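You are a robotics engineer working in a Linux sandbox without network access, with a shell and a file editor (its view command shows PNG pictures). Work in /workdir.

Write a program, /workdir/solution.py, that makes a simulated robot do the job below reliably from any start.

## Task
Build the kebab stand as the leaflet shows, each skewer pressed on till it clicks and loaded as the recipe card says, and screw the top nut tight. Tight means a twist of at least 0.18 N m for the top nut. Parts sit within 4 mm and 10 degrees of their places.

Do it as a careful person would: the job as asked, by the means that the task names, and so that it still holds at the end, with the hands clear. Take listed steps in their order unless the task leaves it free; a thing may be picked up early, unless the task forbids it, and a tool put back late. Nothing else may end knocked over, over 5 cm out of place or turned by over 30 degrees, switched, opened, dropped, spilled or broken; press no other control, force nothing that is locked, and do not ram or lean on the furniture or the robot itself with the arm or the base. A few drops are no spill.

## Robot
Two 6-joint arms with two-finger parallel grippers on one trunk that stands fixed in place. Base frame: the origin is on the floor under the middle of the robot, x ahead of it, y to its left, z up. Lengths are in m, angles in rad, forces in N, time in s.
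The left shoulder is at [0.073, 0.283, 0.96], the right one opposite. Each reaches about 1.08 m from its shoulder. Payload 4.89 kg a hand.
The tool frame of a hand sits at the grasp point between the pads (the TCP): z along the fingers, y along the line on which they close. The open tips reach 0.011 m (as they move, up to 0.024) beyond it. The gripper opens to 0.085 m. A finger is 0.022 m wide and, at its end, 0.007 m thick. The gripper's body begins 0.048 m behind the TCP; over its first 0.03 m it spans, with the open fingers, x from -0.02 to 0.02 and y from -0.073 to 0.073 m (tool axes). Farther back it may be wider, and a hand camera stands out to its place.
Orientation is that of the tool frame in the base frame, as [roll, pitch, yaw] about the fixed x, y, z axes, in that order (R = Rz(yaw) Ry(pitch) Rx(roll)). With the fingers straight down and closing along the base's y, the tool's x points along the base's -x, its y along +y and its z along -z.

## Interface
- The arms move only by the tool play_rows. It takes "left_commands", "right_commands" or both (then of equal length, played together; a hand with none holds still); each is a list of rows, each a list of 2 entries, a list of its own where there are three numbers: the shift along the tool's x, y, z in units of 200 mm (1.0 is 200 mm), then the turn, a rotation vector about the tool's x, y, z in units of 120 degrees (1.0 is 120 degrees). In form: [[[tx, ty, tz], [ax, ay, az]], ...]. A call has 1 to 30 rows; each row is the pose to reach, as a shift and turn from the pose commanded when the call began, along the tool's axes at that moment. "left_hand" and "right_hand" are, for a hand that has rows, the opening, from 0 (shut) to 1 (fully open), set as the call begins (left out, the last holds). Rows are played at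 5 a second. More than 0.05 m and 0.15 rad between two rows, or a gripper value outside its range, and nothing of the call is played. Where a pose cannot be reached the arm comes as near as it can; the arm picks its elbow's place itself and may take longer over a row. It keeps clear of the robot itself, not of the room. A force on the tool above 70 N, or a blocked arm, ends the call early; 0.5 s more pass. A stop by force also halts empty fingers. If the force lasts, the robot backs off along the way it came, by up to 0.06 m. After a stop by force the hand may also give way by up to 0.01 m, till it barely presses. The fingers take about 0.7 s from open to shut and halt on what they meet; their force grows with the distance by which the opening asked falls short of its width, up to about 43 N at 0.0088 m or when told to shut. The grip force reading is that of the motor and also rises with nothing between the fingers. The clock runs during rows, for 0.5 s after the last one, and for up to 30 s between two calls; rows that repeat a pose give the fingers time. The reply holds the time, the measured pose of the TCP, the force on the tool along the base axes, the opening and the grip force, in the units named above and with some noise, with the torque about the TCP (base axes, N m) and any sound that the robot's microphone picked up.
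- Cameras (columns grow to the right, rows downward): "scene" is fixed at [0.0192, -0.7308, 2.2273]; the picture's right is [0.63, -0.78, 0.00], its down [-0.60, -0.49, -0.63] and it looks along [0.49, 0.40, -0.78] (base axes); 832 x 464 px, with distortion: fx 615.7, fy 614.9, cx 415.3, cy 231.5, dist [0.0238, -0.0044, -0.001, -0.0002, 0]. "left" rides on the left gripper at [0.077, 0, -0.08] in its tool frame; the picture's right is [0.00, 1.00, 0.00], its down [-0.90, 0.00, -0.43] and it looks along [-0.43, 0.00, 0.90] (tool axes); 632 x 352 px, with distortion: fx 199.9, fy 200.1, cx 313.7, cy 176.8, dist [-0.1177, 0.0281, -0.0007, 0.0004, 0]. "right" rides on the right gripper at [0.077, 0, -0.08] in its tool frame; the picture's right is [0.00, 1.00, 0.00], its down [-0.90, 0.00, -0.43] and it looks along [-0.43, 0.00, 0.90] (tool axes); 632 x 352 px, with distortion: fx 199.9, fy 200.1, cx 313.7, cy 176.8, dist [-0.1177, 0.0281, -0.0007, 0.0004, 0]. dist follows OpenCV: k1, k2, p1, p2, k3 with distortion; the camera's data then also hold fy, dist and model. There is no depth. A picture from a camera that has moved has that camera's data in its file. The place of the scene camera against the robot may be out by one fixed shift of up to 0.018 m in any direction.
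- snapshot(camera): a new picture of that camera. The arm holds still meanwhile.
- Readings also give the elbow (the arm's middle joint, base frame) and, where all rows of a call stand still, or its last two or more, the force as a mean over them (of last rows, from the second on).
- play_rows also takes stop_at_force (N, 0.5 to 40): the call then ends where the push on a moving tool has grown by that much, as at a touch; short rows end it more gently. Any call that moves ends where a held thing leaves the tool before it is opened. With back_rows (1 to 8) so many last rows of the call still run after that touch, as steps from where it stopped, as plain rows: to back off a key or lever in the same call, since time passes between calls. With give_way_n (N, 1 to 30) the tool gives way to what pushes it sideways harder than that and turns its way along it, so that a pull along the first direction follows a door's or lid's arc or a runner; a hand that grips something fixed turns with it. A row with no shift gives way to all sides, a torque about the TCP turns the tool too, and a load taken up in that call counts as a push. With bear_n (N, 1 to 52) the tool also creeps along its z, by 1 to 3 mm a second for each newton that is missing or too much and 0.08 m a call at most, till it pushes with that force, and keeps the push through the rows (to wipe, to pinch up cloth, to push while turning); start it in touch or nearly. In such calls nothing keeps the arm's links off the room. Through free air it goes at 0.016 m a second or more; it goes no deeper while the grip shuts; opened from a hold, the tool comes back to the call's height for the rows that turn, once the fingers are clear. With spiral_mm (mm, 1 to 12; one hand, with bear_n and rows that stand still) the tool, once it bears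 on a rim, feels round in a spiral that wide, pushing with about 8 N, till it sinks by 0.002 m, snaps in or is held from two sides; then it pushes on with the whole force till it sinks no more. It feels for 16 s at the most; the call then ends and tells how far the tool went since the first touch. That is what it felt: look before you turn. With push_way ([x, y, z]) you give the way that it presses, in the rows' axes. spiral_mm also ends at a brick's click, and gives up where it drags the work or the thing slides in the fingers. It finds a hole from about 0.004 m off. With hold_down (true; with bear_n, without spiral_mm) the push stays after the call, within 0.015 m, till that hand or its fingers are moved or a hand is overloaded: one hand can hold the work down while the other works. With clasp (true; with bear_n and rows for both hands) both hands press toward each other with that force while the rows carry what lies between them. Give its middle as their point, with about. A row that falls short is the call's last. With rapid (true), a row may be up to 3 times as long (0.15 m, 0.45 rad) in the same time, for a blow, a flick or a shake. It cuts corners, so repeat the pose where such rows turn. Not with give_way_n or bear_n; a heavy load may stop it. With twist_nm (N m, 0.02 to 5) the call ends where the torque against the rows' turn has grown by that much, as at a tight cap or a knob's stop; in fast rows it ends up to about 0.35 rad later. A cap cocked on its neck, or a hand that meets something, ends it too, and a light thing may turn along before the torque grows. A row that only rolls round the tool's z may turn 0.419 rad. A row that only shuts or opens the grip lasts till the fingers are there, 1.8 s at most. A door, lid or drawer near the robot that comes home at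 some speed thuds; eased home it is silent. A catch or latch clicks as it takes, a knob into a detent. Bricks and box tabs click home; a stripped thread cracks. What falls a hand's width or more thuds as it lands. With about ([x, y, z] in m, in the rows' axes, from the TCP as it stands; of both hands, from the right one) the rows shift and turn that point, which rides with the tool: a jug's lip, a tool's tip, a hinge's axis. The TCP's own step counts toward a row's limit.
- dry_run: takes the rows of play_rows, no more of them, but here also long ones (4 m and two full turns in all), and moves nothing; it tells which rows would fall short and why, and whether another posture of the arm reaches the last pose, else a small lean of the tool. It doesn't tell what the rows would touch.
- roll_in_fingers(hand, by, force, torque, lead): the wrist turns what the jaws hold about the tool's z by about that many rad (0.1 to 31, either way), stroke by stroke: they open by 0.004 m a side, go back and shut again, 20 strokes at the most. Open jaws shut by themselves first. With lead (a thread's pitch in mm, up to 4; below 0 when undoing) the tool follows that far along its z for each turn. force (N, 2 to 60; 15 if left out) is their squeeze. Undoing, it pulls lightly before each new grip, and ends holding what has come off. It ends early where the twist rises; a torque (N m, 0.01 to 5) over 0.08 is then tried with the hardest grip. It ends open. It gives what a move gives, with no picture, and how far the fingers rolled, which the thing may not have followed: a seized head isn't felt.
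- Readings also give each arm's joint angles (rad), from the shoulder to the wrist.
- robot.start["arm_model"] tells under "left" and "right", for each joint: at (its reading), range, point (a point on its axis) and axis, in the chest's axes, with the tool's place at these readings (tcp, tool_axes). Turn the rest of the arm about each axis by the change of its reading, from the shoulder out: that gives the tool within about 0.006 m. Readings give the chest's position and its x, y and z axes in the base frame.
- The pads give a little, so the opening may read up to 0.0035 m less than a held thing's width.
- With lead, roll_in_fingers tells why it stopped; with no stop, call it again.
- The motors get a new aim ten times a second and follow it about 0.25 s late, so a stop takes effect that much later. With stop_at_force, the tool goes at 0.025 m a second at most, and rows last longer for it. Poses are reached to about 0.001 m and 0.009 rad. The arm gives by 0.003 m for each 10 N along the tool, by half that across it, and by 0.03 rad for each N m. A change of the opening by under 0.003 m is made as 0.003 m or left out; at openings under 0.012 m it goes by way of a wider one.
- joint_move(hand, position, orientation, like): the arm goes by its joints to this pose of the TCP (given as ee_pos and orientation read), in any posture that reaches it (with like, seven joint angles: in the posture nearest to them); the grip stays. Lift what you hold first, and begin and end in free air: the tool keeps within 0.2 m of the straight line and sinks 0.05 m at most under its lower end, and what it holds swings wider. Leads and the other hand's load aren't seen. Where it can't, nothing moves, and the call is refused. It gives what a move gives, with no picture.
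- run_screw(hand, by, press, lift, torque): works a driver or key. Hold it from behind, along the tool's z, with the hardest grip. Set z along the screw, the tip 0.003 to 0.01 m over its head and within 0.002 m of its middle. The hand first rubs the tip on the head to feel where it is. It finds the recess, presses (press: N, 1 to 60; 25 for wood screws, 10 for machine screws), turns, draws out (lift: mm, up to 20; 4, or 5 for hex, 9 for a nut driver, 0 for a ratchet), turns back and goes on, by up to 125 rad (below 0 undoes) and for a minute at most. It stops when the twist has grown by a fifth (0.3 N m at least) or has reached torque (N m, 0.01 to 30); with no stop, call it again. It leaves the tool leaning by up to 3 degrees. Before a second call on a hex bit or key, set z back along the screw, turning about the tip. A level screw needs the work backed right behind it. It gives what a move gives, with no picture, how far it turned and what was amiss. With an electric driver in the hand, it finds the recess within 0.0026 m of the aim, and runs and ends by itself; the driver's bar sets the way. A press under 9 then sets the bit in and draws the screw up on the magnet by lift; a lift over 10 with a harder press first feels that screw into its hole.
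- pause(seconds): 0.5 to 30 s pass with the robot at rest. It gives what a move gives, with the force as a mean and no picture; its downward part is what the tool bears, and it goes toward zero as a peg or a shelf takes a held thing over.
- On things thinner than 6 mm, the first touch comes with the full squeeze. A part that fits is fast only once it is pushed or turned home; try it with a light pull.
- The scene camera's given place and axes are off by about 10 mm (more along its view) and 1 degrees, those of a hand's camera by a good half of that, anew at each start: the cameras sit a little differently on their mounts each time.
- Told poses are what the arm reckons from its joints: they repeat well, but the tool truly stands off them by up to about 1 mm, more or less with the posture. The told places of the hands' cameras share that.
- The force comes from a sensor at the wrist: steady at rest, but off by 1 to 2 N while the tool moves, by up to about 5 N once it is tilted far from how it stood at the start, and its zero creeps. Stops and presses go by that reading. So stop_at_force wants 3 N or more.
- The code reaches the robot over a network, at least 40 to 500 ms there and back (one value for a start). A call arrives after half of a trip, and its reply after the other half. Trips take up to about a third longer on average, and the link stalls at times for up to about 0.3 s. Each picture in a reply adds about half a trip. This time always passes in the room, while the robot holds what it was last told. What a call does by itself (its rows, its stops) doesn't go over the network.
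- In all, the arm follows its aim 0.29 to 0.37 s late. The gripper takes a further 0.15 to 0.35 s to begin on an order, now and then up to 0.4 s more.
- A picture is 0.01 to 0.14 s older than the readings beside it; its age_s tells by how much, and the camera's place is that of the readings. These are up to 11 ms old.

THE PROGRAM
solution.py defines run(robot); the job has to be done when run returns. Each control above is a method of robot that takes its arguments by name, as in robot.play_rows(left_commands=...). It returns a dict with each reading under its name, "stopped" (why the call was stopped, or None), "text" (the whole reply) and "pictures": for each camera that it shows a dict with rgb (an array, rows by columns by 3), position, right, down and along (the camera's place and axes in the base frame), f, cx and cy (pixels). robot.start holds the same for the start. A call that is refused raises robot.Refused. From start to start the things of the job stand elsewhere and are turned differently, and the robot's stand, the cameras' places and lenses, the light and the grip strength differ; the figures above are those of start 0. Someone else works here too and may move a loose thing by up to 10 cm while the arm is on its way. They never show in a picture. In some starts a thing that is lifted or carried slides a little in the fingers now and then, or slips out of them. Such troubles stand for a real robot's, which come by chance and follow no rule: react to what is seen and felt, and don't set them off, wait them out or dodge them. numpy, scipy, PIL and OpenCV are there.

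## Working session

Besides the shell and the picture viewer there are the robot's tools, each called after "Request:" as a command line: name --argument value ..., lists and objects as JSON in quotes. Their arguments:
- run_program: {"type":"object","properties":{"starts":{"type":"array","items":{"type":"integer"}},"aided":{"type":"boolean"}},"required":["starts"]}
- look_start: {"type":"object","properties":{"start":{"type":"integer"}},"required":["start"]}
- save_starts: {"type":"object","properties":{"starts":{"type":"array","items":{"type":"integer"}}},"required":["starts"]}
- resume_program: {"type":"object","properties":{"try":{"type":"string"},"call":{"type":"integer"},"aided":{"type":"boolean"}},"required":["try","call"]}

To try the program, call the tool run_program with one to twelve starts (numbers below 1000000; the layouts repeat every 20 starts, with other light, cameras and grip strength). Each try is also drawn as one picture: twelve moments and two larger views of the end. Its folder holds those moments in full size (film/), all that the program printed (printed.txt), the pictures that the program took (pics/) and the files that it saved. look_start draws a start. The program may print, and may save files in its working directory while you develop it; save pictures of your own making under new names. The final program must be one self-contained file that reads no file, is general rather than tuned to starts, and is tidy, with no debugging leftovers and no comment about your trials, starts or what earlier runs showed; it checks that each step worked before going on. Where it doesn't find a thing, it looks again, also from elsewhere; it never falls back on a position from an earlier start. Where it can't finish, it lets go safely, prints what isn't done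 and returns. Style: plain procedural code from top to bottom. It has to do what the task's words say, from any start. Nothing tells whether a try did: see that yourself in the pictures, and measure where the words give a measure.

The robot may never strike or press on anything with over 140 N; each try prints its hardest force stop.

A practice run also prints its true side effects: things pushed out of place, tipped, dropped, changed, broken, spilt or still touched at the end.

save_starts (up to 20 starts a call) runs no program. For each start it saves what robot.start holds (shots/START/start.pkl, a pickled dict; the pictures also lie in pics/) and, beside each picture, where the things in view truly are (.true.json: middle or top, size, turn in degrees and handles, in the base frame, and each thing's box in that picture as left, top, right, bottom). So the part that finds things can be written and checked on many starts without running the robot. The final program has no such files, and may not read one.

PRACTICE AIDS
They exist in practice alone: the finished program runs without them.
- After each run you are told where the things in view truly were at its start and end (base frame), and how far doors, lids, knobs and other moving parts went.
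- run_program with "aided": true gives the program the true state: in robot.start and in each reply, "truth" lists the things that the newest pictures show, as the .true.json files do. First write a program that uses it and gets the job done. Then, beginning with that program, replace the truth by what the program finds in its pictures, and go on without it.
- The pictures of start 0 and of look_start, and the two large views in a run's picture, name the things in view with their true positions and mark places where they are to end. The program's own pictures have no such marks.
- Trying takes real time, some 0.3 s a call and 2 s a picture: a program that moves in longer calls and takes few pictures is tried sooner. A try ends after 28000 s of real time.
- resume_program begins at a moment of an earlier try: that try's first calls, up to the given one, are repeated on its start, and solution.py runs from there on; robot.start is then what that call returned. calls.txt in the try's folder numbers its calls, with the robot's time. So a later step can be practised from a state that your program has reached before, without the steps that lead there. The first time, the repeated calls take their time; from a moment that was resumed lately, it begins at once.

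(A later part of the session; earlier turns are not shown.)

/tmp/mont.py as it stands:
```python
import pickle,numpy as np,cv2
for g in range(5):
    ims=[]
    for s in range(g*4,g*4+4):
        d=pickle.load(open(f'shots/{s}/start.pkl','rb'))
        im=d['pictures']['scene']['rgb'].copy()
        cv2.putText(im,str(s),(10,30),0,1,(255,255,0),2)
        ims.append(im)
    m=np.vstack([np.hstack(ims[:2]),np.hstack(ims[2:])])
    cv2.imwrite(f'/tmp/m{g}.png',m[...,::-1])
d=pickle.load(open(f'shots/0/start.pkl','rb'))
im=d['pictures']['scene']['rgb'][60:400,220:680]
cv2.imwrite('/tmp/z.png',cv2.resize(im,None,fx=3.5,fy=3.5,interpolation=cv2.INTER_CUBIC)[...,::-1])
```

Request:
run_program --starts '[0,1,2,3,4,5,6,7,8,9]' --aided true

```text
start 0: the program ran to its end; ended at 67 s after 37 calls; force stops 0; side effects: none; picture: runs/011_start0/film.png
truly, at the start (base frame, m): kebab stand middle [0.847, -0.027, 0.826], turned -91.0 degrees; corn wheel middle [0.694, 0.452, 0.753], turned 173.0 degrees; onion round middle [0.675, 0.08, 0.748], turned -133.0 degrees; courgette round middle [0.725, 0.339, 0.755], turned 138.0 degrees; tomato chunk middle [0.993, 0.124, 0.759], turned -79.0 degrees; courgette round middle [1.038, -0.06, 0.749], turned -23.0 degrees; tomato chunk middle [0.8, 0.451, 0.751], turned 34.0 degrees; corn wheel middle [0.724, 0.234, 0.76], turned 81.0 degrees; onion round middle [0.903, 0.184, 0.756], turned 77.0 degrees; onion round middle [0.847, 0.339, 0.756], turned 48.0 degrees; courgette round middle [0.984, 0.366, 0.757], turned 34.0 degrees; tomato chunk middle [1.013, 0.242, 0.759], turned 85.0 degrees; corn wheel middle [0.803, 0.182, 0.761], turned 148.0 degrees; three-armed holder middle [0.914, -0.288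, 0.749], turned 106.0 degrees; butter cup middle [0.943, -0.452, 0.751], turned 15.0 degrees; upright skewer middle [0.723, -0.228, 0.811], turned -90.0 degrees
truly, at the end (base frame, m): kebab stand middle [0.847, -0.027, 0.826], turned -91.0 degrees; corn wheel middle [0.694, 0.452, 0.753], turned 173.0 degrees; onion round middle [0.675, 0.08, 0.748], turned -133.0 degrees; courgette round middle [0.725, 0.339, 0.755], turned 138.0 degrees; tomato chunk middle [0.993, 0.124, 0.759], turned -79.0 degrees; courgette round middle [1.038, -0.06, 0.749], turned -23.0 degrees; tomato chunk middle [0.8, 0.451, 0.751], turned 34.0 degrees; corn wheel middle [0.724, 0.234, 0.76], turned 81.0 degrees; onion round middle [0.903, 0.184, 0.756], turned 77.0 degrees; onion round middle [0.847, 0.339, 0.756], turned 48.0 degrees; courgette round middle [0.984, 0.366, 0.757], turned 34.0 degrees; tomato chunk middle [1.013, 0.242, 0.759], turned 85.0 degrees; corn wheel middle [0.803, 0.182, 0.761], turned 148.0 degrees; three-armed holder middle [0.914, -0.288, 0.749], turned 106.0 degrees; butter cup middle [0.943, -0.452, 0.751], turned 15.0 degrees; upright skewer middle [0.723, -0.228, 0.811], turned -90.0 degrees

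start 1: the program ran to its end; ended at 55 s after 37 calls; force stops 0; side effects: none; picture: runs/011_start1/film.png
truly, at the start (base frame, m): kebab stand middle [0.755, -0.115, 0.826], turned -172.0 degrees; corn wheel middle [0.747, 0.297, 0.761], turned -99.0 degrees; onion round middle [0.623, 0.232, 0.753], turned -8.0 degrees; courgette round middle [0.889, 0.092, 0.757], turned -70.0 degrees; tomato chunk middle [0.936, 0.002, 0.751], turned 157.0 degrees; courgette round middle [0.843, 0.028, 0.749], turned 2.0 degrees; tomato chunk middle [0.824, 0.168, 0.759], turned -46.0 degrees; corn wheel middle [0.702, 0.046, 0.753], turned 116.0 degrees; onion round middle [0.699, 0.182, 0.756], turned -74.0 degrees; onion round middle [0.812, 0.442, 0.748], turned 171.0 degrees; courgette round middle [0.89, 0.402, 0.749], turned 162.0 degrees; tomato chunk middle [0.817, 0.25, 0.759], turned -14.0 degrees; corn wheel middle [0.693, 0.423, 0.753], turned 75.0 degrees; three-armed holder middle [0.871, -0.362, 0.749], turned -10.0 degrees; butter cup middle [0.721, -0.58, 0.751], turned -60.0 degrees; upright skewer middle [0.707, -0.293, 0.811], turned -107.0 degrees
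truly, at the end (base frame, m): kebab stand middle [0.755, -0.115, 0.826], turned -172.0 degrees; corn wheel middle [0.747, 0.297, 0.761], turned -99.0 degrees; onion round middle [0.623, 0.232, 0.753], turned -8.0 degrees; courgette round middle [0.889, 0.092, 0.757], turned -70.0 degrees; tomato chunk middle [0.936, 0.002, 0.751], turned 157.0 degrees; courgette round middle [0.843, 0.028, 0.749], turned 2.0 degrees; tomato chunk middle [0.824, 0.168, 0.759], turned -46.0 degrees; corn wheel middle [0.702, 0.046, 0.753], turned 116.0 degrees; onion round middle [0.699, 0.182, 0.756], turned -74.0 degrees; onion round middle [0.812, 0.442, 0.748], turned 171.0 degrees; courgette round middle [0.89, 0.402, 0.749], turned 162.0 degrees; tomato chunk middle [0.817, 0.25, 0.759], turned -14.0 degrees; corn wheel middle [0.693, 0.423, 0.753], turned 75.0 degrees; three-armed holder middle [0.871, -0.362, 0.749], turned -10.0 degrees; butter cup middle [0.721, -0.58, 0.751], turned -60.0 degrees; upright skewer middle [0.707, -0.293, 0.811], turned -107.0 degrees

start 2: the program ran to its end; ended at 55 s after 37 calls; force stops 0; side effects: none; picture: runs/011_start2/film.png
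truly, at the start (base frame, m): kebab stand middle [0.84, -0.1, 0.826], turned -90.0 degrees; corn wheel middle [0.693, 0.105, 0.759], turned -54.0 degrees; onion round middle [0.875, 0.066, 0.756], turned 4.0 degrees; courgette round middle [0.696, 0.203, 0.754], turned 94.0 degrees; tomato chunk middle [0.995, -0.168, 0.751], turned -85.0 degrees; courgette round middle [1.009, 0.269, 0.757], turned -76.0 degrees; tomato chunk middle [0.99, -0.107, 0.751], turned 170.0 degrees; corn wheel middle [0.703, -0.008, 0.753], turned 171.0 degrees; onion round middle [0.779, 0.145, 0.756], turned -167.0 degrees; onion round middle [0.996, 0.174, 0.756], turned 142.0 degrees; courgette round middle [0.86, 0.408, 0.749], turned 163.0 degrees; tomato chunk middle [0.897, 0.283, 0.759], turned -13.0 degrees; corn wheel middle [0.728, 0.327, 0.761], turned 60.0 degrees; three-armed holder middle [0.914, -0.38, 0.749], turned 66.0 degrees; butter cup middle [0.824, -0.583, 0.751], turned 87.0 degrees; upright skewer middle [0.698, -0.289, 0.811], turned -80.0 degrees
truly, at the end (base frame, m): kebab stand middle [0.84, -0.1, 0.826], turned -90.0 degrees; corn wheel middle [0.693, 0.105, 0.759], turned -54.0 degrees; onion round middle [0.875, 0.066, 0.756], turned 4.0 degrees; courgette round middle [0.696, 0.203, 0.754], turned 94.0 degrees; tomato chunk middle [0.995, -0.168, 0.751], turned -85.0 degrees; courgette round middle [1.009, 0.269, 0.757], turned -76.0 degrees; tomato chunk middle [0.99, -0.107, 0.751], turned 170.0 degrees; corn wheel middle [0.703, -0.008, 0.753], turned 171.0 degrees; onion round middle [0.779, 0.145, 0.756], turned -167.0 degrees; onion round middle [0.996, 0.174, 0.756], turned 142.0 degrees; courgette round middle [0.86, 0.408, 0.749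], turned 163.0 degrees; tomato chunk middle [0.897, 0.283, 0.759], turned -13.0 degrees; corn wheel middle [0.728, 0.327, 0.761], turned 60.0 degrees; three-armed holder middle [0.914, -0.38, 0.749], turned 66.0 degrees; butter cup middle [0.824, -0.583, 0.751], turned 87.0 degrees; upright skewer middle [0.698, -0.289, 0.811], turned -80.0 degrees

start 3: the program ran to its end; ended at 67 s after 37 calls; force stops 0; side effects: none; picture: runs/011_start3/film.png
truly, at the start (base frame, m): kebab stand middle [0.726, -0.205, 0.826], turned -90.0 degrees; corn wheel middle [0.616, 0.304, 0.753], turned -110.0 degrees; onion round middle [0.573, -0.259, 0.748], turned -6.0 degrees; courgette round middle [0.586, 0.02, 0.756], turned 78.0 degrees; tomato chunk middle [0.868, -0.096, 0.751], turned 24.0 degrees; courgette round middle [0.986, 0.267, 0.749], turned 162.0 degrees; tomato chunk middle [0.638, 0.2, 0.759], turned 31.0 degrees; corn wheel middle [0.755, 0.205, 0.761], turned -25.0 degrees; onion round middle [0.773, 0.088, 0.756], turned -83.0 degrees; onion round middle [0.842, -0.008, 0.756], turned -4.0 degrees; courgette round middle [0.879, 0.196, 0.757], turned -164.0 degrees; tomato chunk middle [0.838, 0.306, 0.751], turned -161.0 degrees; corn wheel middle [0.597, 0.125, 0.761], turned 49.0 degrees; three-armed holder middle [0.754, -0.413, 0.749], turned 84.0 degrees; butter cup middle [0.87, -0.627, 0.751], turned -136.0 degrees; upright skewer middle [0.651, -0.41, 0.811], turned -88.0 degrees
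truly, at the end (base frame, m): kebab stand middle [0.726, -0.205, 0.826], turned -90.0 degrees; corn wheel middle [0.616, 0.304, 0.753], turned -110.0 degrees; onion round middle [0.573, -0.259, 0.748], turned -6.0 degrees; courgette round middle [0.586, 0.02, 0.756], turned 78.0 degrees; tomato chunk middle [0.868, -0.096, 0.751], turned 24.0 degrees; courgette round middle [0.986, 0.267, 0.749], turned 162.0 degrees; tomato chunk middle [0.638, 0.2, 0.759], turned 31.0 degrees; corn wheel middle [0.755, 0.205, 0.761], turned -25.0 degrees; onion round middle [0.773, 0.088, 0.756], turned -83.0 degrees; onion round middle [0.842, -0.008, 0.756], turned -4.0 degrees; courgette round middle [0.879, 0.196, 0.757], turned -164.0 degrees; tomato chunk middle [0.838, 0.306, 0.751], turned -161.0 degrees; corn wheel middle [0.597, 0.125, 0.761], turned 49.0 degrees; three-armed holder middle [0.754, -0.413, 0.749], turned 84.0 degrees; butter cup middle [0.87, -0.627, 0.751], turned -136.0 degrees; upright skewer middle [0.651, -0.41, 0.811], turned -88.0 degrees

start 4: the program ran to its end; ended at 56 s after 37 calls; force stops 0; side effects: none; picture: runs/011_start4/film.png
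truly, at the start (base frame, m): kebab stand middle [0.777, -0.019, 0.826], turned -5.0 degrees; corn wheel middle [0.57, 0.02, 0.753], turned 116.0 degrees; onion round middle [0.785, 0.489, 0.748], turned 90.0 degrees; courgette round middle [0.855, 0.277, 0.757], turned -109.0 degrees; tomato chunk middle [0.763, 0.272, 0.759], turned 111.0 degrees; courgette round middle [0.724, 0.188, 0.757], turned -115.0 degrees; tomato chunk middle [0.953, 0.19, 0.751], turned -134.0 degrees; corn wheel middle [0.6, 0.352, 0.761], turned -100.0 degrees; onion round middle [0.574, 0.214, 0.756], turned -91.0 degrees; onion round middle [0.602, 0.273, 0.756], turned 94.0 degrees; courgette round middle [0.753, 0.372, 0.757], turned 98.0 degrees; tomato chunk middle [0.963, 0.365, 0.751], turned -35.0 degrees; corn wheel middle [0.706, 0.491, 0.753], turned -111.0 degrees; three-armed holder middle [0.797, -0.211, 0.749], turned 111.0 degrees; butter cup middle [0.868, -0.357, 0.751], turned -49.0 degrees; upright skewer middle [0.608, -0.182, 0.811], turned -67.0 degrees
truly, at the end (base frame, m): kebab stand middle [0.777, -0.019, 0.826], turned -5.0 degrees; corn wheel middle [0.57, 0.02, 0.753], turned 116.0 degrees; onion round middle [0.785, 0.489, 0.748], turned 90.0 degrees; courgette round middle [0.855, 0.277, 0.757], turned -109.0 degrees; tomato chunk middle [0.763, 0.272, 0.759], turned 111.0 degrees; courgette round middle [0.724, 0.188, 0.757], turned -115.0 degrees; tomato chunk middle [0.953, 0.19, 0.751], turned -134.0 degrees; corn wheel middle [0.6, 0.352, 0.761], turned -100.0 degrees; onion round middle [0.574, 0.214, 0.756], turned -91.0 degrees; onion round middle [0.602, 0.273, 0.756], turned 94.0 degrees; courgette round middle [0.753, 0.372, 0.757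], turned 98.0 degrees; tomato chunk middle [0.963, 0.365, 0.751], turned -35.0 degrees; corn wheel middle [0.706, 0.491, 0.753], turned -111.0 degrees; three-armed holder middle [0.797, -0.211, 0.749], turned 111.0 degrees; butter cup middle [0.868, -0.357, 0.751], turned -49.0 degrees; upright skewer middle [0.608, -0.182, 0.811], turned -67.0 degrees

start 5: the program ran to its end; ended at 60 s after 37 calls; force stops 0; side effects: none; picture: runs/011_start5/film.png
truly, at the start (base frame, m): kebab stand middle [0.84, -0.05, 0.826], turned -90.0 degrees; corn wheel middle [0.851, 0.111, 0.757], turned -7.0 degrees; onion round middle [0.982, -0.03, 0.748], turned -92.0 degrees; courgette round middle [1.03, 0.152, 0.749], turned 87.0 degrees; tomato chunk middle [0.935, 0.153, 0.759], turned 71.0 degrees; courgette round middle [0.694, 0.354, 0.757], turned 56.0 degrees; tomato chunk middle [0.795, 0.391, 0.759], turned 76.0 degrees; corn wheel middle [0.685, 0.263, 0.76], turned 87.0 degrees; onion round middle [0.681, 0.06, 0.748], turned 88.0 degrees; onion round middle [0.874, 0.36, 0.756], turned -43.0 degrees; courgette round middle [0.871, 0.225, 0.757], turned 123.0 degrees; tomato chunk middle [0.703, 0.139, 0.759], turned -36.0 degrees; corn wheel middle [0.991, 0.472, 0.753], turned 92.0 degrees; three-armed holder middle [0.851, -0.275, 0.749], turned 104.0 degrees; butter cup middle [0.809, -0.444, 0.751], turned -95.0 degrees; upright skewer middle [0.715, -0.234, 0.811], turned -91.0 degrees
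truly, at the end (base frame, m): kebab stand middle [0.84, -0.05, 0.826], turned -90.0 degrees; corn wheel middle [0.851, 0.111, 0.757], turned -7.0 degrees; onion round middle [0.982, -0.03, 0.748], turned -92.0 degrees; courgette round middle [1.03, 0.152, 0.749], turned 87.0 degrees; tomato chunk middle [0.935, 0.153, 0.759], turned 71.0 degrees; courgette round middle [0.694, 0.354, 0.757], turned 56.0 degrees; tomato chunk middle [0.795, 0.391, 0.759], turned 76.0 degrees; corn wheel middle [0.685, 0.263, 0.76], turned 87.0 degrees; onion round middle [0.681, 0.06, 0.748], turned 88.0 degrees; onion round middle [0.874, 0.36, 0.756], turned -43.0 degrees; courgette round middle [0.871, 0.225, 0.757], turned 123.0 degrees; tomato chunk middle [0.703, 0.139, 0.759], turned -36.0 degrees; corn wheel middle [0.991, 0.472, 0.753], turned 92.0 degrees; three-armed holder middle [0.851, -0.275, 0.749], turned 104.0 degrees; butter cup middle [0.809, -0.444, 0.751], turned -95.0 degrees; upright skewer middle [0.715, -0.234, 0.811], turned -91.0 degrees

start 6: the program ran to its end; ended at 60 s after 37 calls; force stops 0; side effects: none; picture: runs/011_start6/film.png
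truly, at the start (base frame, m): kebab stand middle [0.74, -0.1, 0.826], turned -90.0 degrees; corn wheel middle [0.725, 0.102, 0.761], turned 170.0 degrees; onion round middle [0.902, -0.156, 0.748], turned 106.0 degrees; courgette round middle [0.792, 0.085, 0.757], turned 107.0 degrees; tomato chunk middle [0.594, -0.024, 0.751], turned -88.0 degrees; courgette round middle [0.92, -0.015, 0.749], turned -60.0 degrees; tomato chunk middle [0.879, 0.355, 0.751], turned -52.0 degrees; corn wheel middle [0.627, 0.093, 0.758], turned 38.0 degrees; onion round middle [0.893, 0.242, 0.756], turned 91.0 degrees; onion round middle [0.742, 0.22, 0.756], turned -3.0 degrees; courgette round middle [0.914, 0.156, 0.757], turned -39.0 degrees; tomato chunk middle [0.73, 0.43, 0.751], turned 142.0 degrees; corn wheel middle [0.557, 0.367, 0.753], turned 87.0 degrees; three-armed holder middle [0.695, -0.502, 0.749], turned 93.0 degrees; butter cup middle [0.858, -0.31, 0.751], turned -71.0 degrees; upright skewer middle [0.652, -0.271, 0.811], turned -100.0 degrees
truly, at the end (base frame, m): kebab stand middle [0.74, -0.1, 0.826], turned -90.0 degrees; corn wheel middle [0.725, 0.102, 0.761], turned 170.0 degrees; onion round middle [0.902, -0.156, 0.748], turned 106.0 degrees; courgette round middle [0.792, 0.085, 0.757], turned 107.0 degrees; tomato chunk middle [0.594, -0.024, 0.751], turned -88.0 degrees; courgette round middle [0.92, -0.015, 0.749], turned -60.0 degrees; tomato chunk middle [0.879, 0.355, 0.751], turned -52.0 degrees; corn wheel middle [0.627, 0.093, 0.758], turned 38.0 degrees; onion round middle [0.893, 0.242, 0.756], turned 91.0 degrees; onion round middle [0.742, 0.22, 0.756], turned -3.0 degrees; courgette round middle [0.914, 0.156, 0.757],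 turned -39.0 degrees; tomato chunk middle [0.73, 0.43, 0.751], turned 142.0 degrees; corn wheel middle [0.557, 0.367, 0.753], turned 87.0 degrees; three-armed holder middle [0.695, -0.502, 0.749], turned 93.0 degrees; butter cup middle [0.858, -0.31, 0.751], turned -71.0 degrees; upright skewer middle [0.652, -0.271, 0.811], turned -100.0 degrees

start 7: the program ran to its end; ended at 66 s after 37 calls; force stops 0; side effects: none; picture: runs/011_start7/film.png
truly, at the start (base frame, m): kebab stand middle [0.734, -0.204, 0.826], turned -88.0 degrees; corn wheel middle [0.941, -0.12, 0.753], turned 162.0 degrees; onion round middle [0.789, 0.212, 0.756], turned -102.0 degrees; courgette round middle [0.9, 0.289, 0.749], turned -171.0 degrees; tomato chunk middle [0.884, 0.009, 0.759], turned 4.0 degrees; courgette round middle [0.778, 0.112, 0.757], turned 51.0 degrees; tomato chunk middle [0.96, 0.089, 0.751], turned -96.0 degrees; corn wheel middle [0.589, -0.06, 0.753], turned -87.0 degrees; onion round middle [0.906, 0.203, 0.753], turned -167.0 degrees; onion round middle [0.663, 0.22, 0.756], turned 64.0 degrees; courgette round middle [0.579, 0.114, 0.754], turned 50.0 degrees; tomato chunk middle [0.684, 0.327, 0.751], turned 99.0 degrees; corn wheel middle [0.668, 0.108, 0.761], turned 48.0 degrees; three-armed holder middle [0.764, -0.422, 0.749], turned 8.0 degrees; butter cup middle [0.675, -0.563, 0.751], turned -141.0 degrees; upright skewer middle [0.652, -0.371, 0.811], turned -86.0 degrees
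truly, at the end (base frame, m): kebab stand middle [0.734, -0.204, 0.826], turned -88.0 degrees; corn wheel middle [0.941, -0.12, 0.753], turned 162.0 degrees; onion round middle [0.789, 0.212, 0.756], turned -102.0 degrees; courgette round middle [0.9, 0.289, 0.749], turned -171.0 degrees; tomato chunk middle [0.884, 0.009, 0.759], turned 4.0 degrees; courgette round middle [0.778, 0.112, 0.757], turned 51.0 degrees; tomato chunk middle [0.96, 0.089, 0.751], turned -96.0 degrees; corn wheel middle [0.589, -0.06, 0.753], turned -87.0 degrees; onion round middle [0.906, 0.203, 0.753], turned -167.0 degrees; onion round middle [0.663, 0.22, 0.756], turned 64.0 degrees; courgette round middle [0.579, 0.114, 0.754], turned 50.0 degrees; tomato chunk middle [0.684, 0.327, 0.751], turned 99.0 degrees; corn wheel middle [0.668, 0.108, 0.761], turned 48.0 degrees; three-armed holder middle [0.764, -0.422, 0.749], turned 8.0 degrees; butter cup middle [0.675, -0.563, 0.751], turned -141.0 degrees; upright skewer middle [0.652, -0.371, 0.811], turned -86.0 degrees

start 8: the program ran to its end; ended at 58 s after 37 calls; force stops 0; side effects: none; picture: runs/011_start8/film.png
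truly, at the start (base frame, m): kebab stand middle [0.698, -0.158, 0.826], turned -4.0 degrees; corn wheel middle [0.879, -0.096, 0.753], turned 124.0 degrees; onion round middle [0.703, 0.08, 0.756], turned -43.0 degrees; courgette round middle [0.811, -0.018, 0.749], turned -179.0 degrees; tomato chunk middle [0.912, -0.179, 0.751], turned -164.0 degrees; courgette round middle [0.593, 0.342, 0.749], turned -109.0 degrees; tomato chunk middle [0.824, 0.341, 0.751], turned 158.0 degrees; corn wheel middle [0.88, 0.205, 0.761], turned 143.0 degrees; onion round middle [0.777, 0.092, 0.756], turned 99.0 degrees; onion round middle [0.772, 0.184, 0.756], turned -156.0 degrees; courgette round middle [0.95, 0.343, 0.749], turned -109.0 degrees; tomato chunk middle [0.847, 0.07, 0.759], turned -72.0 degrees; corn wheel middle [0.742, -0.013, 0.753], turned 108.0 degrees; three-armed holder middle [0.828, -0.344, 0.749], turned -43.0 degrees; butter cup middle [0.622, -0.539, 0.751], turned -62.0 degrees; upright skewer middle [0.653, -0.32, 0.811], turned -110.0 degrees
truly, at the end (base frame, m): kebab stand middle [0.698, -0.158, 0.826], turned -4.0 degrees; corn wheel middle [0.879, -0.096, 0.753], turned 124.0 degrees; onion round middle [0.703, 0.08, 0.756], turned -43.0 degrees; courgette round middle [0.811, -0.018, 0.749], turned -179.0 degrees; tomato chunk middle [0.912, -0.179, 0.751], turned -164.0 degrees; courgette round middle [0.593, 0.342, 0.749], turned -109.0 degrees; tomato chunk middle [0.824, 0.341, 0.751], turned 158.0 degrees; corn wheel middle [0.88, 0.205, 0.761], turned 143.0 degrees; onion round middle [0.777, 0.092, 0.756], turned 99.0 degrees; onion round middle [0.772, 0.184, 0.756], turned -156.0 degrees; courgette round middle [0.95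, 0.343, 0.749], turned -109.0 degrees; tomato chunk middle [0.847, 0.07, 0.759], turned -72.0 degrees; corn wheel middle [0.742, -0.013, 0.753], turned 108.0 degrees; three-armed holder middle [0.828, -0.344, 0.749], turned -43.0 degrees; butter cup middle [0.622, -0.539, 0.751], turned -62.0 degrees; upright skewer middle [0.653, -0.32, 0.811], turned -110.0 degrees

start 9: the program ran to its end; ended at 57 s after 37 calls; force stops 0; side effects: none; picture: runs/011_start9/film.png
truly, at the start (base frame, m): kebab stand middle [0.74, -0.15, 0.826], turned -90.0 degrees; corn wheel middle [0.595, -0.183, 0.753], turned 10.0 degrees; onion round middle [0.888, -0.102, 0.748], turned -93.0 degrees; courgette round middle [0.874, 0.075, 0.757], turned 136.0 degrees; tomato chunk middle [0.823, 0.351, 0.751], turned 126.0 degrees; courgette round middle [0.788, 0.193, 0.757], turned 83.0 degrees; tomato chunk middle [0.609, -0.024, 0.751], turned -65.0 degrees; corn wheel middle [0.579, 0.219, 0.758], turned -6.0 degrees; onion round middle [0.696, 0.363, 0.748], turned -169.0 degrees; onion round middle [0.916, 0.34, 0.748], turned 104.0 degrees; courgette round middle [0.621, 0.108, 0.757], turned -98.0 degrees; tomato chunk middle [0.888, -0.019, 0.751], turned -45.0 degrees; corn wheel middle [0.585, 0.297, 0.759], turned 104.0 degrees; three-armed holder middle [0.59, -0.571, 0.749], turned 158.0 degrees; butter cup middle [0.738, -0.433, 0.751], turned -161.0 degrees; upright skewer middle [0.605, -0.345, 0.811], turned -96.0 degrees
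truly, at the end (base frame, m): kebab stand middle [0.74, -0.15, 0.826], turned -90.0 degrees; corn wheel middle [0.595, -0.183, 0.753], turned 10.0 degrees; onion round middle [0.888, -0.102, 0.748], turned -93.0 degrees; courgette round middle [0.874, 0.075, 0.757], turned 136.0 degrees; tomato chunk middle [0.823, 0.351, 0.751], turned 126.0 degrees; courgette round middle [0.788, 0.193, 0.757], turned 83.0 degrees; tomato chunk middle [0.609, -0.024, 0.751], turned -65.0 degrees; corn wheel middle [0.579, 0.219, 0.758], turned -6.0 degrees; onion round middle [0.696, 0.363, 0.748], turned -169.0 degrees; onion round middle [0.916, 0.34, 0.748], turned 104.0 degrees; courgette round middle [0.621, 0.108, 0.757], turned -98.0 degrees; tomato chunk middle [0.888, -0.019, 0.751], turned -45.0 degrees; corn wheel middle [0.585, 0.297, 0.759], turned 104.0 degrees; three-armed holder middle [0.59, -0.571, 0.749], turned 158.0 degrees; butter cup middle [0.738, -0.433, 0.751], turned -161.0 degrees; upright skewer middle [0.605, -0.345, 0.811], turned -96.0 degrees
```

```bash
ls /workdir/runs
```

```text
002_start1
003_start10
004_start10
005_start10
006_start10
007_start10
008_start10
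009_start10
010_start10
011_start0
011_start1
011_start2
011_start3
011_start4
011_start5
011_start6
011_start7
011_start8
011_start9
```

```bash
cd /workdir; ls; ls dev; cat dev/base.py; cat dev/helpers.py; cat dev/cam.py; cat dev/mont.py; cat dev/e8.py; grep -l ERR runs/011_start*/printed.txt
```

```text
dev
pics
runs
shots
solution.py
start0
base.py
c1.py
c2.py
c3.py
c4.py
cam.py
e1.py
e2.py
e3.py
e4.py
e5.py
e6.py
e7.py
e8.py
helpers.py
mont.py
import numpy as np, cv2, pickle, time
from scipy.spatial.transform import Rotation as Rot

def pose(p, R):
    T = np.eye(4); T[:3,:3] = R; T[:3,3] = p
    return T
def tool_pose(r, hand):
    return pose(r[hand+'_ee_pos'], Rot.from_euler('xyz', r[hand+'_orientation']).as_matrix())
DOWN = np.diag([-1.,1.,-1.])
def ori(yaw=0., tilt=0.):
    """yaw about base z; tilt>0: fingers point away from the camera side (camera low), <0 camera high"""
    return Rot.from_euler('z', yaw).as_matrix() @ Rot.from_euler('y', -tilt).as_matrix() @ DOWN
class S: pass
st = S()
def init(robot):
    st.robot = robot; st.r = robot.start
    st.cmd = {h: tool_pose(robot.start, h) for h in ('left','right')}
def rows_to(T0, Ts):
    out=[]
    for T in Ts:
        D = np.linalg.inv(T0) @ T
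        out.append([(D[:3,3]/0.2).tolist(), (Rot.from_matrix(D[:3,:3]).as_rotvec()/np.radians(120)).tolist()])
    return out
def line(T0, T1, step=0.04, astep=0.12):
    rv = Rot.from_matrix(T0[:3,:3].T @ T1[:3,:3]).as_rotvec()
    n = int(max(1, np.ceil(np.linalg.norm(T1[:3,3]-T0[:3,3])/step), np.ceil(np.linalg.norm(rv)/astep)))
    return [pose(T0[:3,3]+(T1[:3,3]-T0[:3,3])*k/n, T0[:3,:3] @ Rot.from_rotvec(rv*k/n).as_matrix()) for k in range(1,n+1)]
def play(hand, Ts, grip=None, **kw):
    for i in range(0,len(Ts),20):
        part = Ts[i:i+20]
        a = {hand+'_commands': rows_to(st.cmd[hand], part)}
        if grip is not None: a[hand+'_hand'] = float(grip)
        t=time.time()
        r = st.robot.play_rows(**a, **kw)
        st.r = r; st.dt=time.time()-t
        if r['stopped'] or kw:
            st.cmd[hand] = tool_pose(r, hand)
            if r['stopped']: break
        else: st.cmd[hand] = part[-1]
    return r
def goto(hand, p, R, grip=None, step=0.04, hold=1, **kw):
    T = pose(p,R)
    r = play(hand, line(st.cmd[hand], T, step)+[T]*hold, grip, **kw)
    M = tool_pose(r,hand)
    print('goto',hand,np.round(p,4),'err mm',np.round((M[:3,3]-p)*1000,1),'rot mrad',np.round(Rot.from_matrix(M[:3,:3]@R.T).as_rotvec()*1000,1),'F',r[hand+'_wrist_force'],'w',r[hand+'_gripper_width'],r[hand+'_gripper_force'],'stop',r['stopped'],'t',r['clock'],'real %.1f'%st.dt,list(r.get('pictures',{})))
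    return r
LOG=[]
def snap(cam, tag=''):
    t=time.time()
    r = st.robot.snapshot(camera=cam)
    st.r=r
    LOG.append(dict(tag=tag, cam=cam, r={k:v for k,v in r.items() if k!='pictures'}, pic=dict(r['pictures'][cam])))
    print('snap',len(LOG)-1,cam,tag,'real %.1f'%(time.time()-t))
    return r
def dump():
    pickle.dump(LOG, open('log.pkl','wb'))
def show(r,h):
    ex=[l[:60] if l.startswith('stopped in') else l for l in r['text'].split('\n') if not l.startswith(('left','right','chest','clock'))]
    print('   ',r['clock'],r[h+'_ee_pos'],r[h+'_orientation'],'F',r[h+'_wrist_force'],'T',r[h+'_ft_torque'],'w',r[h+'_gripper_width'],r[h+'_gripper_force'],ex)
def stay(h,n=3,grip=None,**kw):
    r=play(h,[st.cmd[h]]*n,grip,**kw); show(r,h); return r
def up(h,dz,grip=None):
    T=st.cmd[h].copy(); T[2,3]+=dz
    r=play(h,line(st.cmd[h],T,0.02)+[T],grip); st.cmd[h]=tool_pose(r,h); show(r,h)
def truth(cam,name):
    r=snap(cam,name)
    l=[t for t in r['truth'] if t['name'].startswith(name)]
    print('TRUTH',[(t['name'],t['centre'],t['yaw'],t['tilt']) for t in l]); return l
def post(cam):
    s=truth(cam,'kebab')[0]; a=np.radians(s['yaw'])
    return np.array(s['centre'][:2]) - 0.0295*np.array([np.cos(a),np.sin(a)]), a
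import numpy as np, cv2, pickle, json
from scipy.spatial.transform import Rotation as Rot
from scipy.optimize import least_squares
from scipy import ndimage as ndi
from mont import mont
def campose(pic, corr=np.zeros(6)):
    R=np.column_stack([pic['right'],pic['down'],pic['along']]); R=Rot.from_matrix(R).as_matrix()
    return np.array(pic['position'])+R@corr[:3], R@Rot.from_rotvec(corr[3:]).as_matrix()
def proj(pic,P,corr=np.zeros(6)):
    c,R=campose(pic,corr); q=(np.asarray(P,float)-c)@R
    x=q[...,0]/q[...,2]; y=q[...,1]/q[...,2]; r2=x*x+y*y
    k1,k2,p1,p2,k3=pic['dist']; d=1+r2*(k1+r2*(k2+r2*k3))
    return np.stack([pic['f']*(x*d+2*p1*x*y+p2*(r2+2*x*x))+pic['cx'], pic['fy']*(y*d+p1*(r2+2*y*y)+2*p2*x*y)+pic['cy']],-1)
def ray(pic,uv,corr=np.zeros(6)):
    c,R=campose(pic,corr)
    K=np.array([[pic['f'],0,pic['cx']],[0,pic['fy'],pic['cy']],[0,0,1]])
    n=cv2.undistortPointsIter(np.array(uv,float).reshape(-1,1,2),K,np.array(pic['dist'],float),None,None,(3,50,1e-9)).reshape(-1,2)
    d=np.c_[n,np.ones(len(n))]@R.T
    return c,d/np.linalg.norm(d,axis=1)[:,None]
def ortho(pic,c,half,res,corr=np.zeros(6),u=(0,-1,0),v=(-1,0,0)):
    n=int(round(half/res)); g=np.arange(-n,n+1)*res
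    P=np.asarray(c)+g[None,:,None]*np.array(u)+g[:,None,None]*np.array(v)
    uv=proj(pic,P,corr).astype(np.float32)
    return cv2.remap(pic['rgb'],uv[...,0],uv[...,1],cv2.INTER_CUBIC)
import sys,pickle,cv2,numpy as np
def mont(ims,cols=2,scale=1.0,out='/tmp/z.png',labels=None):
    ims=[cv2.resize(i,None,fx=scale,fy=scale,interpolation=cv2.INTER_CUBIC if scale>1 else cv2.INTER_AREA) if scale!=1 else i.copy() for i in ims]
    h=max(i.shape[0] for i in ims); w=max(i.shape[1] for i in ims)
    rows=(len(ims)+cols-1)//cols
    M=np.zeros((rows*h,cols*w,3),np.uint8)
    for k,i in enumerate(ims):
        i=np.ascontiguousarray(i)
        if labels: cv2.putText(i,str(labels[k]),(4,16),0,0.5,(255,255,0),1)
        M[k//cols*h:k//cols*h+i.shape[0],k%cols*w:k%cols*w+i.shape[1]]=i
    cv2.imwrite(out,M[...,::-1])
if __name__=='__main__':
    L=pickle.load(open(sys.argv[1]+'/log.pkl','rb'))
    idx=[int(a) for a in sys.argv[2].split(',')]
    mont([L[i]['pic']['rgb'] for i in idx],int(sys.argv[4]) if len(sys.argv)>4 else 2,float(sys.argv[3]) if len(sys.argv)>3 else 1.3,labels=[f"{i} {L[i]['tag']}" for i in idx])
def goto5(h,p,cur):
    p=np.array(p,float); a=cur[h]
    n=int(max(1,np.ceil(np.linalg.norm(p[:3]-a[:3])/0.04),np.ceil(np.hypot(*(p[3:]-a[3:]))/0.13)))
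    Ts=[pose(q[:3],ori(q[3],q[4])) for q in np.linspace(a,p,n+1)[1:]]
    r=play(h,Ts+Ts[-1:]); cur[h]=p
    e=np.linalg.norm(np.array(r[h+'_ee_pos'])-p[:3])
    if e>0.002 or r['stopped']: print('ERR',h,p,e,r['stopped'])
    return r
def run(robot):
    init(robot)
    cur={h:np.array([*robot.start[h+'_ee_pos'],0,0]) for h in('left','right')}
    goto5('left',[0.5,0.5,1.05,0,0],cur)
    for p in ([0.68,-0.52,1.03,0,0],[0.78,-0.32,1.0,0,0],[0.70,-0.12,1.03,0,0.1],[0.72,0.02,1.0,-0.9,0],[0.72,0.02,0.98,-1.9,-0.1],[0.72,0.05,0.98,0,0.35],[0.72,0.05,0.98,1.2,0.],[0.74,0.05,0.98,2.2,-0.1],[0.78,0.05,0.98,3.0,-0.5]):
        r=goto5('right',p,cur); snap('right',str(p)); LOG[-1]['T']=tool_pose(r,'right'); LOG[-1]['q']=r['right_joint angles']
    goto5('right',[0.5,-0.5,1.05,0,0],cur)
    for p in ([0.68,0.42,1.03,0,0],[0.74,0.28,1.0,0.9,0],[0.76,0.25,0.98,1.9,-0.1],[0.78,0.15,1.02,0,0.75],[0.76,0.05,1.0,0,0.0],[0.76,0.22,0.98,-1.2,0.],[0.78,0.22,0.98,-2.2,-0.1],[0.84,0.22,0.98,-3.0,-0.5]):
        r=goto5('left',p,cur); snap('left',str(p)); LOG[-1]['T']=tool_pose(r,'left'); LOG[-1]['q']=r['left_joint angles']
    dump()
```

```bash
cd /workdir; cat dev/c1.py; cat runs/011_start0/printed.txt; ls runs; python -c "
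import pickle
s=pickle.load(open('shots/0/start.pkl','rb'))
print(s.keys())
import json
print(json.dumps(s['arm_model'],indent=0).replace('\n',' '))
print({k:(v if k!='rgb' else v.shape) for k,v in s['pictures']['right'].items()})
"
```

```text
from cam import *
L=pickle.load(open('../runs/003_start10/log.pkl','rb'))
T={}
for l in L:
    for t in l['r']['truth']: T[tuple(t['centre'])]=t
print(L[0]['pic'].keys())
foods=[t for t in T.values() if t['name'].split()[0] in('corn','onion','tomato','courgette') and t['tilt']<2]
corr=np.zeros(6)
V=[l['pic'] for l in L if l['cam']=='right']
for it in range(3):
    obs=[]
    for vi,p in enumerate(V):
        g=p['rgb'].astype(np.float32).max(2)
        for fi,t in enumerate(foods):
            P=np.array([*t['centre'][:2],t['foot_top_z'][1]])
            c,R=campose(p,corr)
            d=(P-c); 
            if d@R[:,2]<0.05 or -d[2]/np.linalg.norm(d)<0.6: continue
            uv=proj(p,P,corr)
            if not(8<uv[0]<624 and 8<uv[1]<215): continue
            o=ortho(p,P,0.014,0.0005,corr).astype(np.float32).max(2)
            s=ndi.gaussian_filter(o,5)-ndi.gaussian_filter(o,9)
            w=20 if it==0 else 6
            sub=s[28-w:29+w,28-w:29+w]
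            i,j=np.unravel_index(sub.argmin(),sub.shape); i+=28-w; j+=28-w
            if s[i,j]>-6: continue
            di=0.5*(s[i-1,j]-s[i+1,j])/(s[i-1,j]+s[i+1,j]-2*s[i,j]); dj=0.5*(s[i,j-1]-s[i,j+1])/(s[i,j-1]+s[i,j+1]-2*s[i,j])
            Q=P+np.array([-(i+di-28),-(j+dj-28),0])*0.0005
            obs.append((vi,fi,proj(p,Q,corr)))
    P0=np.array([[*t['centre'][:2],t['foot_top_z'][1]] for t in foods])
    def res(x): return np.concatenate([proj(V[vi],P0[fi],x)-uv for vi,fi,uv in obs])
    s=least_squares(res,corr,loss='soft_l1',f_scale=0.3,x_scale=[1e-3]*3+[1e-2]*3); corr=s.x
    print(len(obs),corr.round(4),np.median(abs(s.fun)),np.sqrt(np.mean(s.fun**2)))
def res(x): 
    P=P0+x[6:].reshape(-1,3)
    return np.concatenate([proj(V[vi],P[fi],x[:6])-uv for vi,fi,uv in obs]+[x[6:]*10])
s=least_squares(res,np.r_[corr,np.zeros(P0.size)],loss='soft_l1',f_scale=0.3,x_scale=1e-3)
print(s.x[:6].round(4),np.median(abs(s.fun)),np.sqrt(np.mean(s.fun**2)));print((s.x[6:].reshape(-1,3)*1000).round(1),[t['name'] for t in foods])
for vi in range(len(V)):
    r=np.array([s.fun[2*k:2*k+2] for k,o in enumerate(obs) if o[0]==vi])
    if len(r): print(vi,len(r),r.mean(0).round(2),r.std(0).round(2))
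np.save('/tmp/corr.npy',corr)
# tool pose from the camera data vs readings
ims=[ortho(L[i]['pic'],[0.79,-0.0205,0.75],0.1,0.0004,corr) for i in (5,2,3,11)]
mont(ims,2,1.5)
002_start1
003_start10
004_start10
005_start10
006_start10
007_start10
008_start10
009_start10
010_start10
011_start0
011_start1
011_start2
011_start3
011_start4
011_start5
011_start6
011_start7
011_start8
011_start9
dict_keys(['stopped', 'text', 'clock', 'left_ee_pos', 'left_orientation', 'left_wrist_force', 'left_ft_torque', 'left_gripper_width', 'left_gripper_force', 'left_joint angles', 'left_elbow', 'right_ee_pos', 'right_orientation', 'right_wrist_force', 'right_ft_torque', 'right_gripper_width', 'right_gripper_force', 'right_joint angles', 'right_elbow', 'chest position', 'chest axes', 'pictures', 'arm_model'])
{ "left": { "at": [ -0.0939, 0.2878, 0.0, 1.42419, 1.71339, 1.5708, -0.0946 ], "range": [ [ -2.96706, 2.96706 ], [ -1.65806, 1.95477 ], [ 0.0, 0.0 ], [ 0.03491, 2.86234 ], [ -1.15192, 4.76475 ], [ -2.96706, 2.96706 ], [ -3.05433, 3.05433 ] ], "point": [ [ 0.06, 0.42, 0.0 ], [ 0.0729, 0.2826, 0.0 ], [ 0.0729, 0.2826, 0.0 ], [ 0.1808, 0.4243, 0.4075 ], [ 0.5671, 0.4607, 0.3524 ], [ 0.579, 0.3343, 0.3524 ], [ 0.6787, 0.3436, 0.2525 ] ], "axis": [ [ 0.0, 0.0, -1.0 ], [ -0.0937, 0.9956, 0.0 ], [ 0.0, 0.0, 0.0 ], [ -0.0937, 0.9956, 0.0 ], [ 0.0937, -0.9956, 0.0 ], [ 0.9956, 0.0937, 0.0014 ], [ -0.0014, -0.0001, 1.0 ] ], "slides": [ false, false, false, false, false, false, false ], "tcp": [ 0.6789, 0.3437, 0.1104 ], "tool_axes": [ [ -1.0, 0.0007, -0.0014 ], [ 0.0007, 1.0, 0.0001 ], [ 0.0014, 0.0001, -1.0 ] ] }, "right": { "at": [ 0.1946, 0.04119, 0.0, 1.727, 1.76907, 1.57062, 0.19443 ], "range": [ [ -2.96706, 2.96706 ], [ -1.65806, 1.95477 ], [ 0.0, 0.0 ], [ 0.03491, 2.86234 ], [ -1.15192, 4.76475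 ], [ -2.96706, 2.96706 ], [ -3.05433, 3.05433 ] ], "point": [ [ 0.06, -0.42, 0.0 ], [ 0.0333, -0.2846, 0.0 ], [ 0.0333, -0.2846, 0.0 ], [ 0.0758, -0.4097, 0.4246 ], [ 0.453, -0.3354, 0.3478 ], [ 0.4284, -0.2108, 0.3478 ], [ 0.5266, -0.1914, 0.2479 ] ], "axis": [ [ 0.0, 0.0, 1.0 ], [ -0.1934, 0.9811, 0.0 ], [ 0.0, 0.0, 0.0 ], [ -0.1934, 0.9811, 0.0 ], [ 0.1934, -0.9811, 0.0 ], [ -0.9811, -0.1934, -0.001 ], [ 0.0009, 0.0004, -1.0 ] ], "slides": [ false, false, false, false, false, false, false ], "tcp": [ 0.5267, -0.1914, 0.1058 ], "tool_axes": [ [ -1.0, -0.0001, -0.0009 ], [ -0.0001, 1.0, 0.0004 ], [ 0.0009, 0.0004, -1.0 ] ] } }
{'position': array([ 0.4502, -0.19  ,  1.1469]), 'right': array([-5.0e-04,  1.0e+00, -1.3e-03]), 'down': array([0.9018, 0.001 , 0.4322]), 'along': array([ 0.4322, -0.001 , -0.9018]), 'f': 199.9, 'cx': 313.7, 'cy': 176.8, 'fy': 200.1, 'dist': array([-0.1177,  0.0281, -0.0007,  0.0004,  0.    ]), 'model': 'radial', 'age_s': 0.052, 'rgb': (352, 632, 3)}
```

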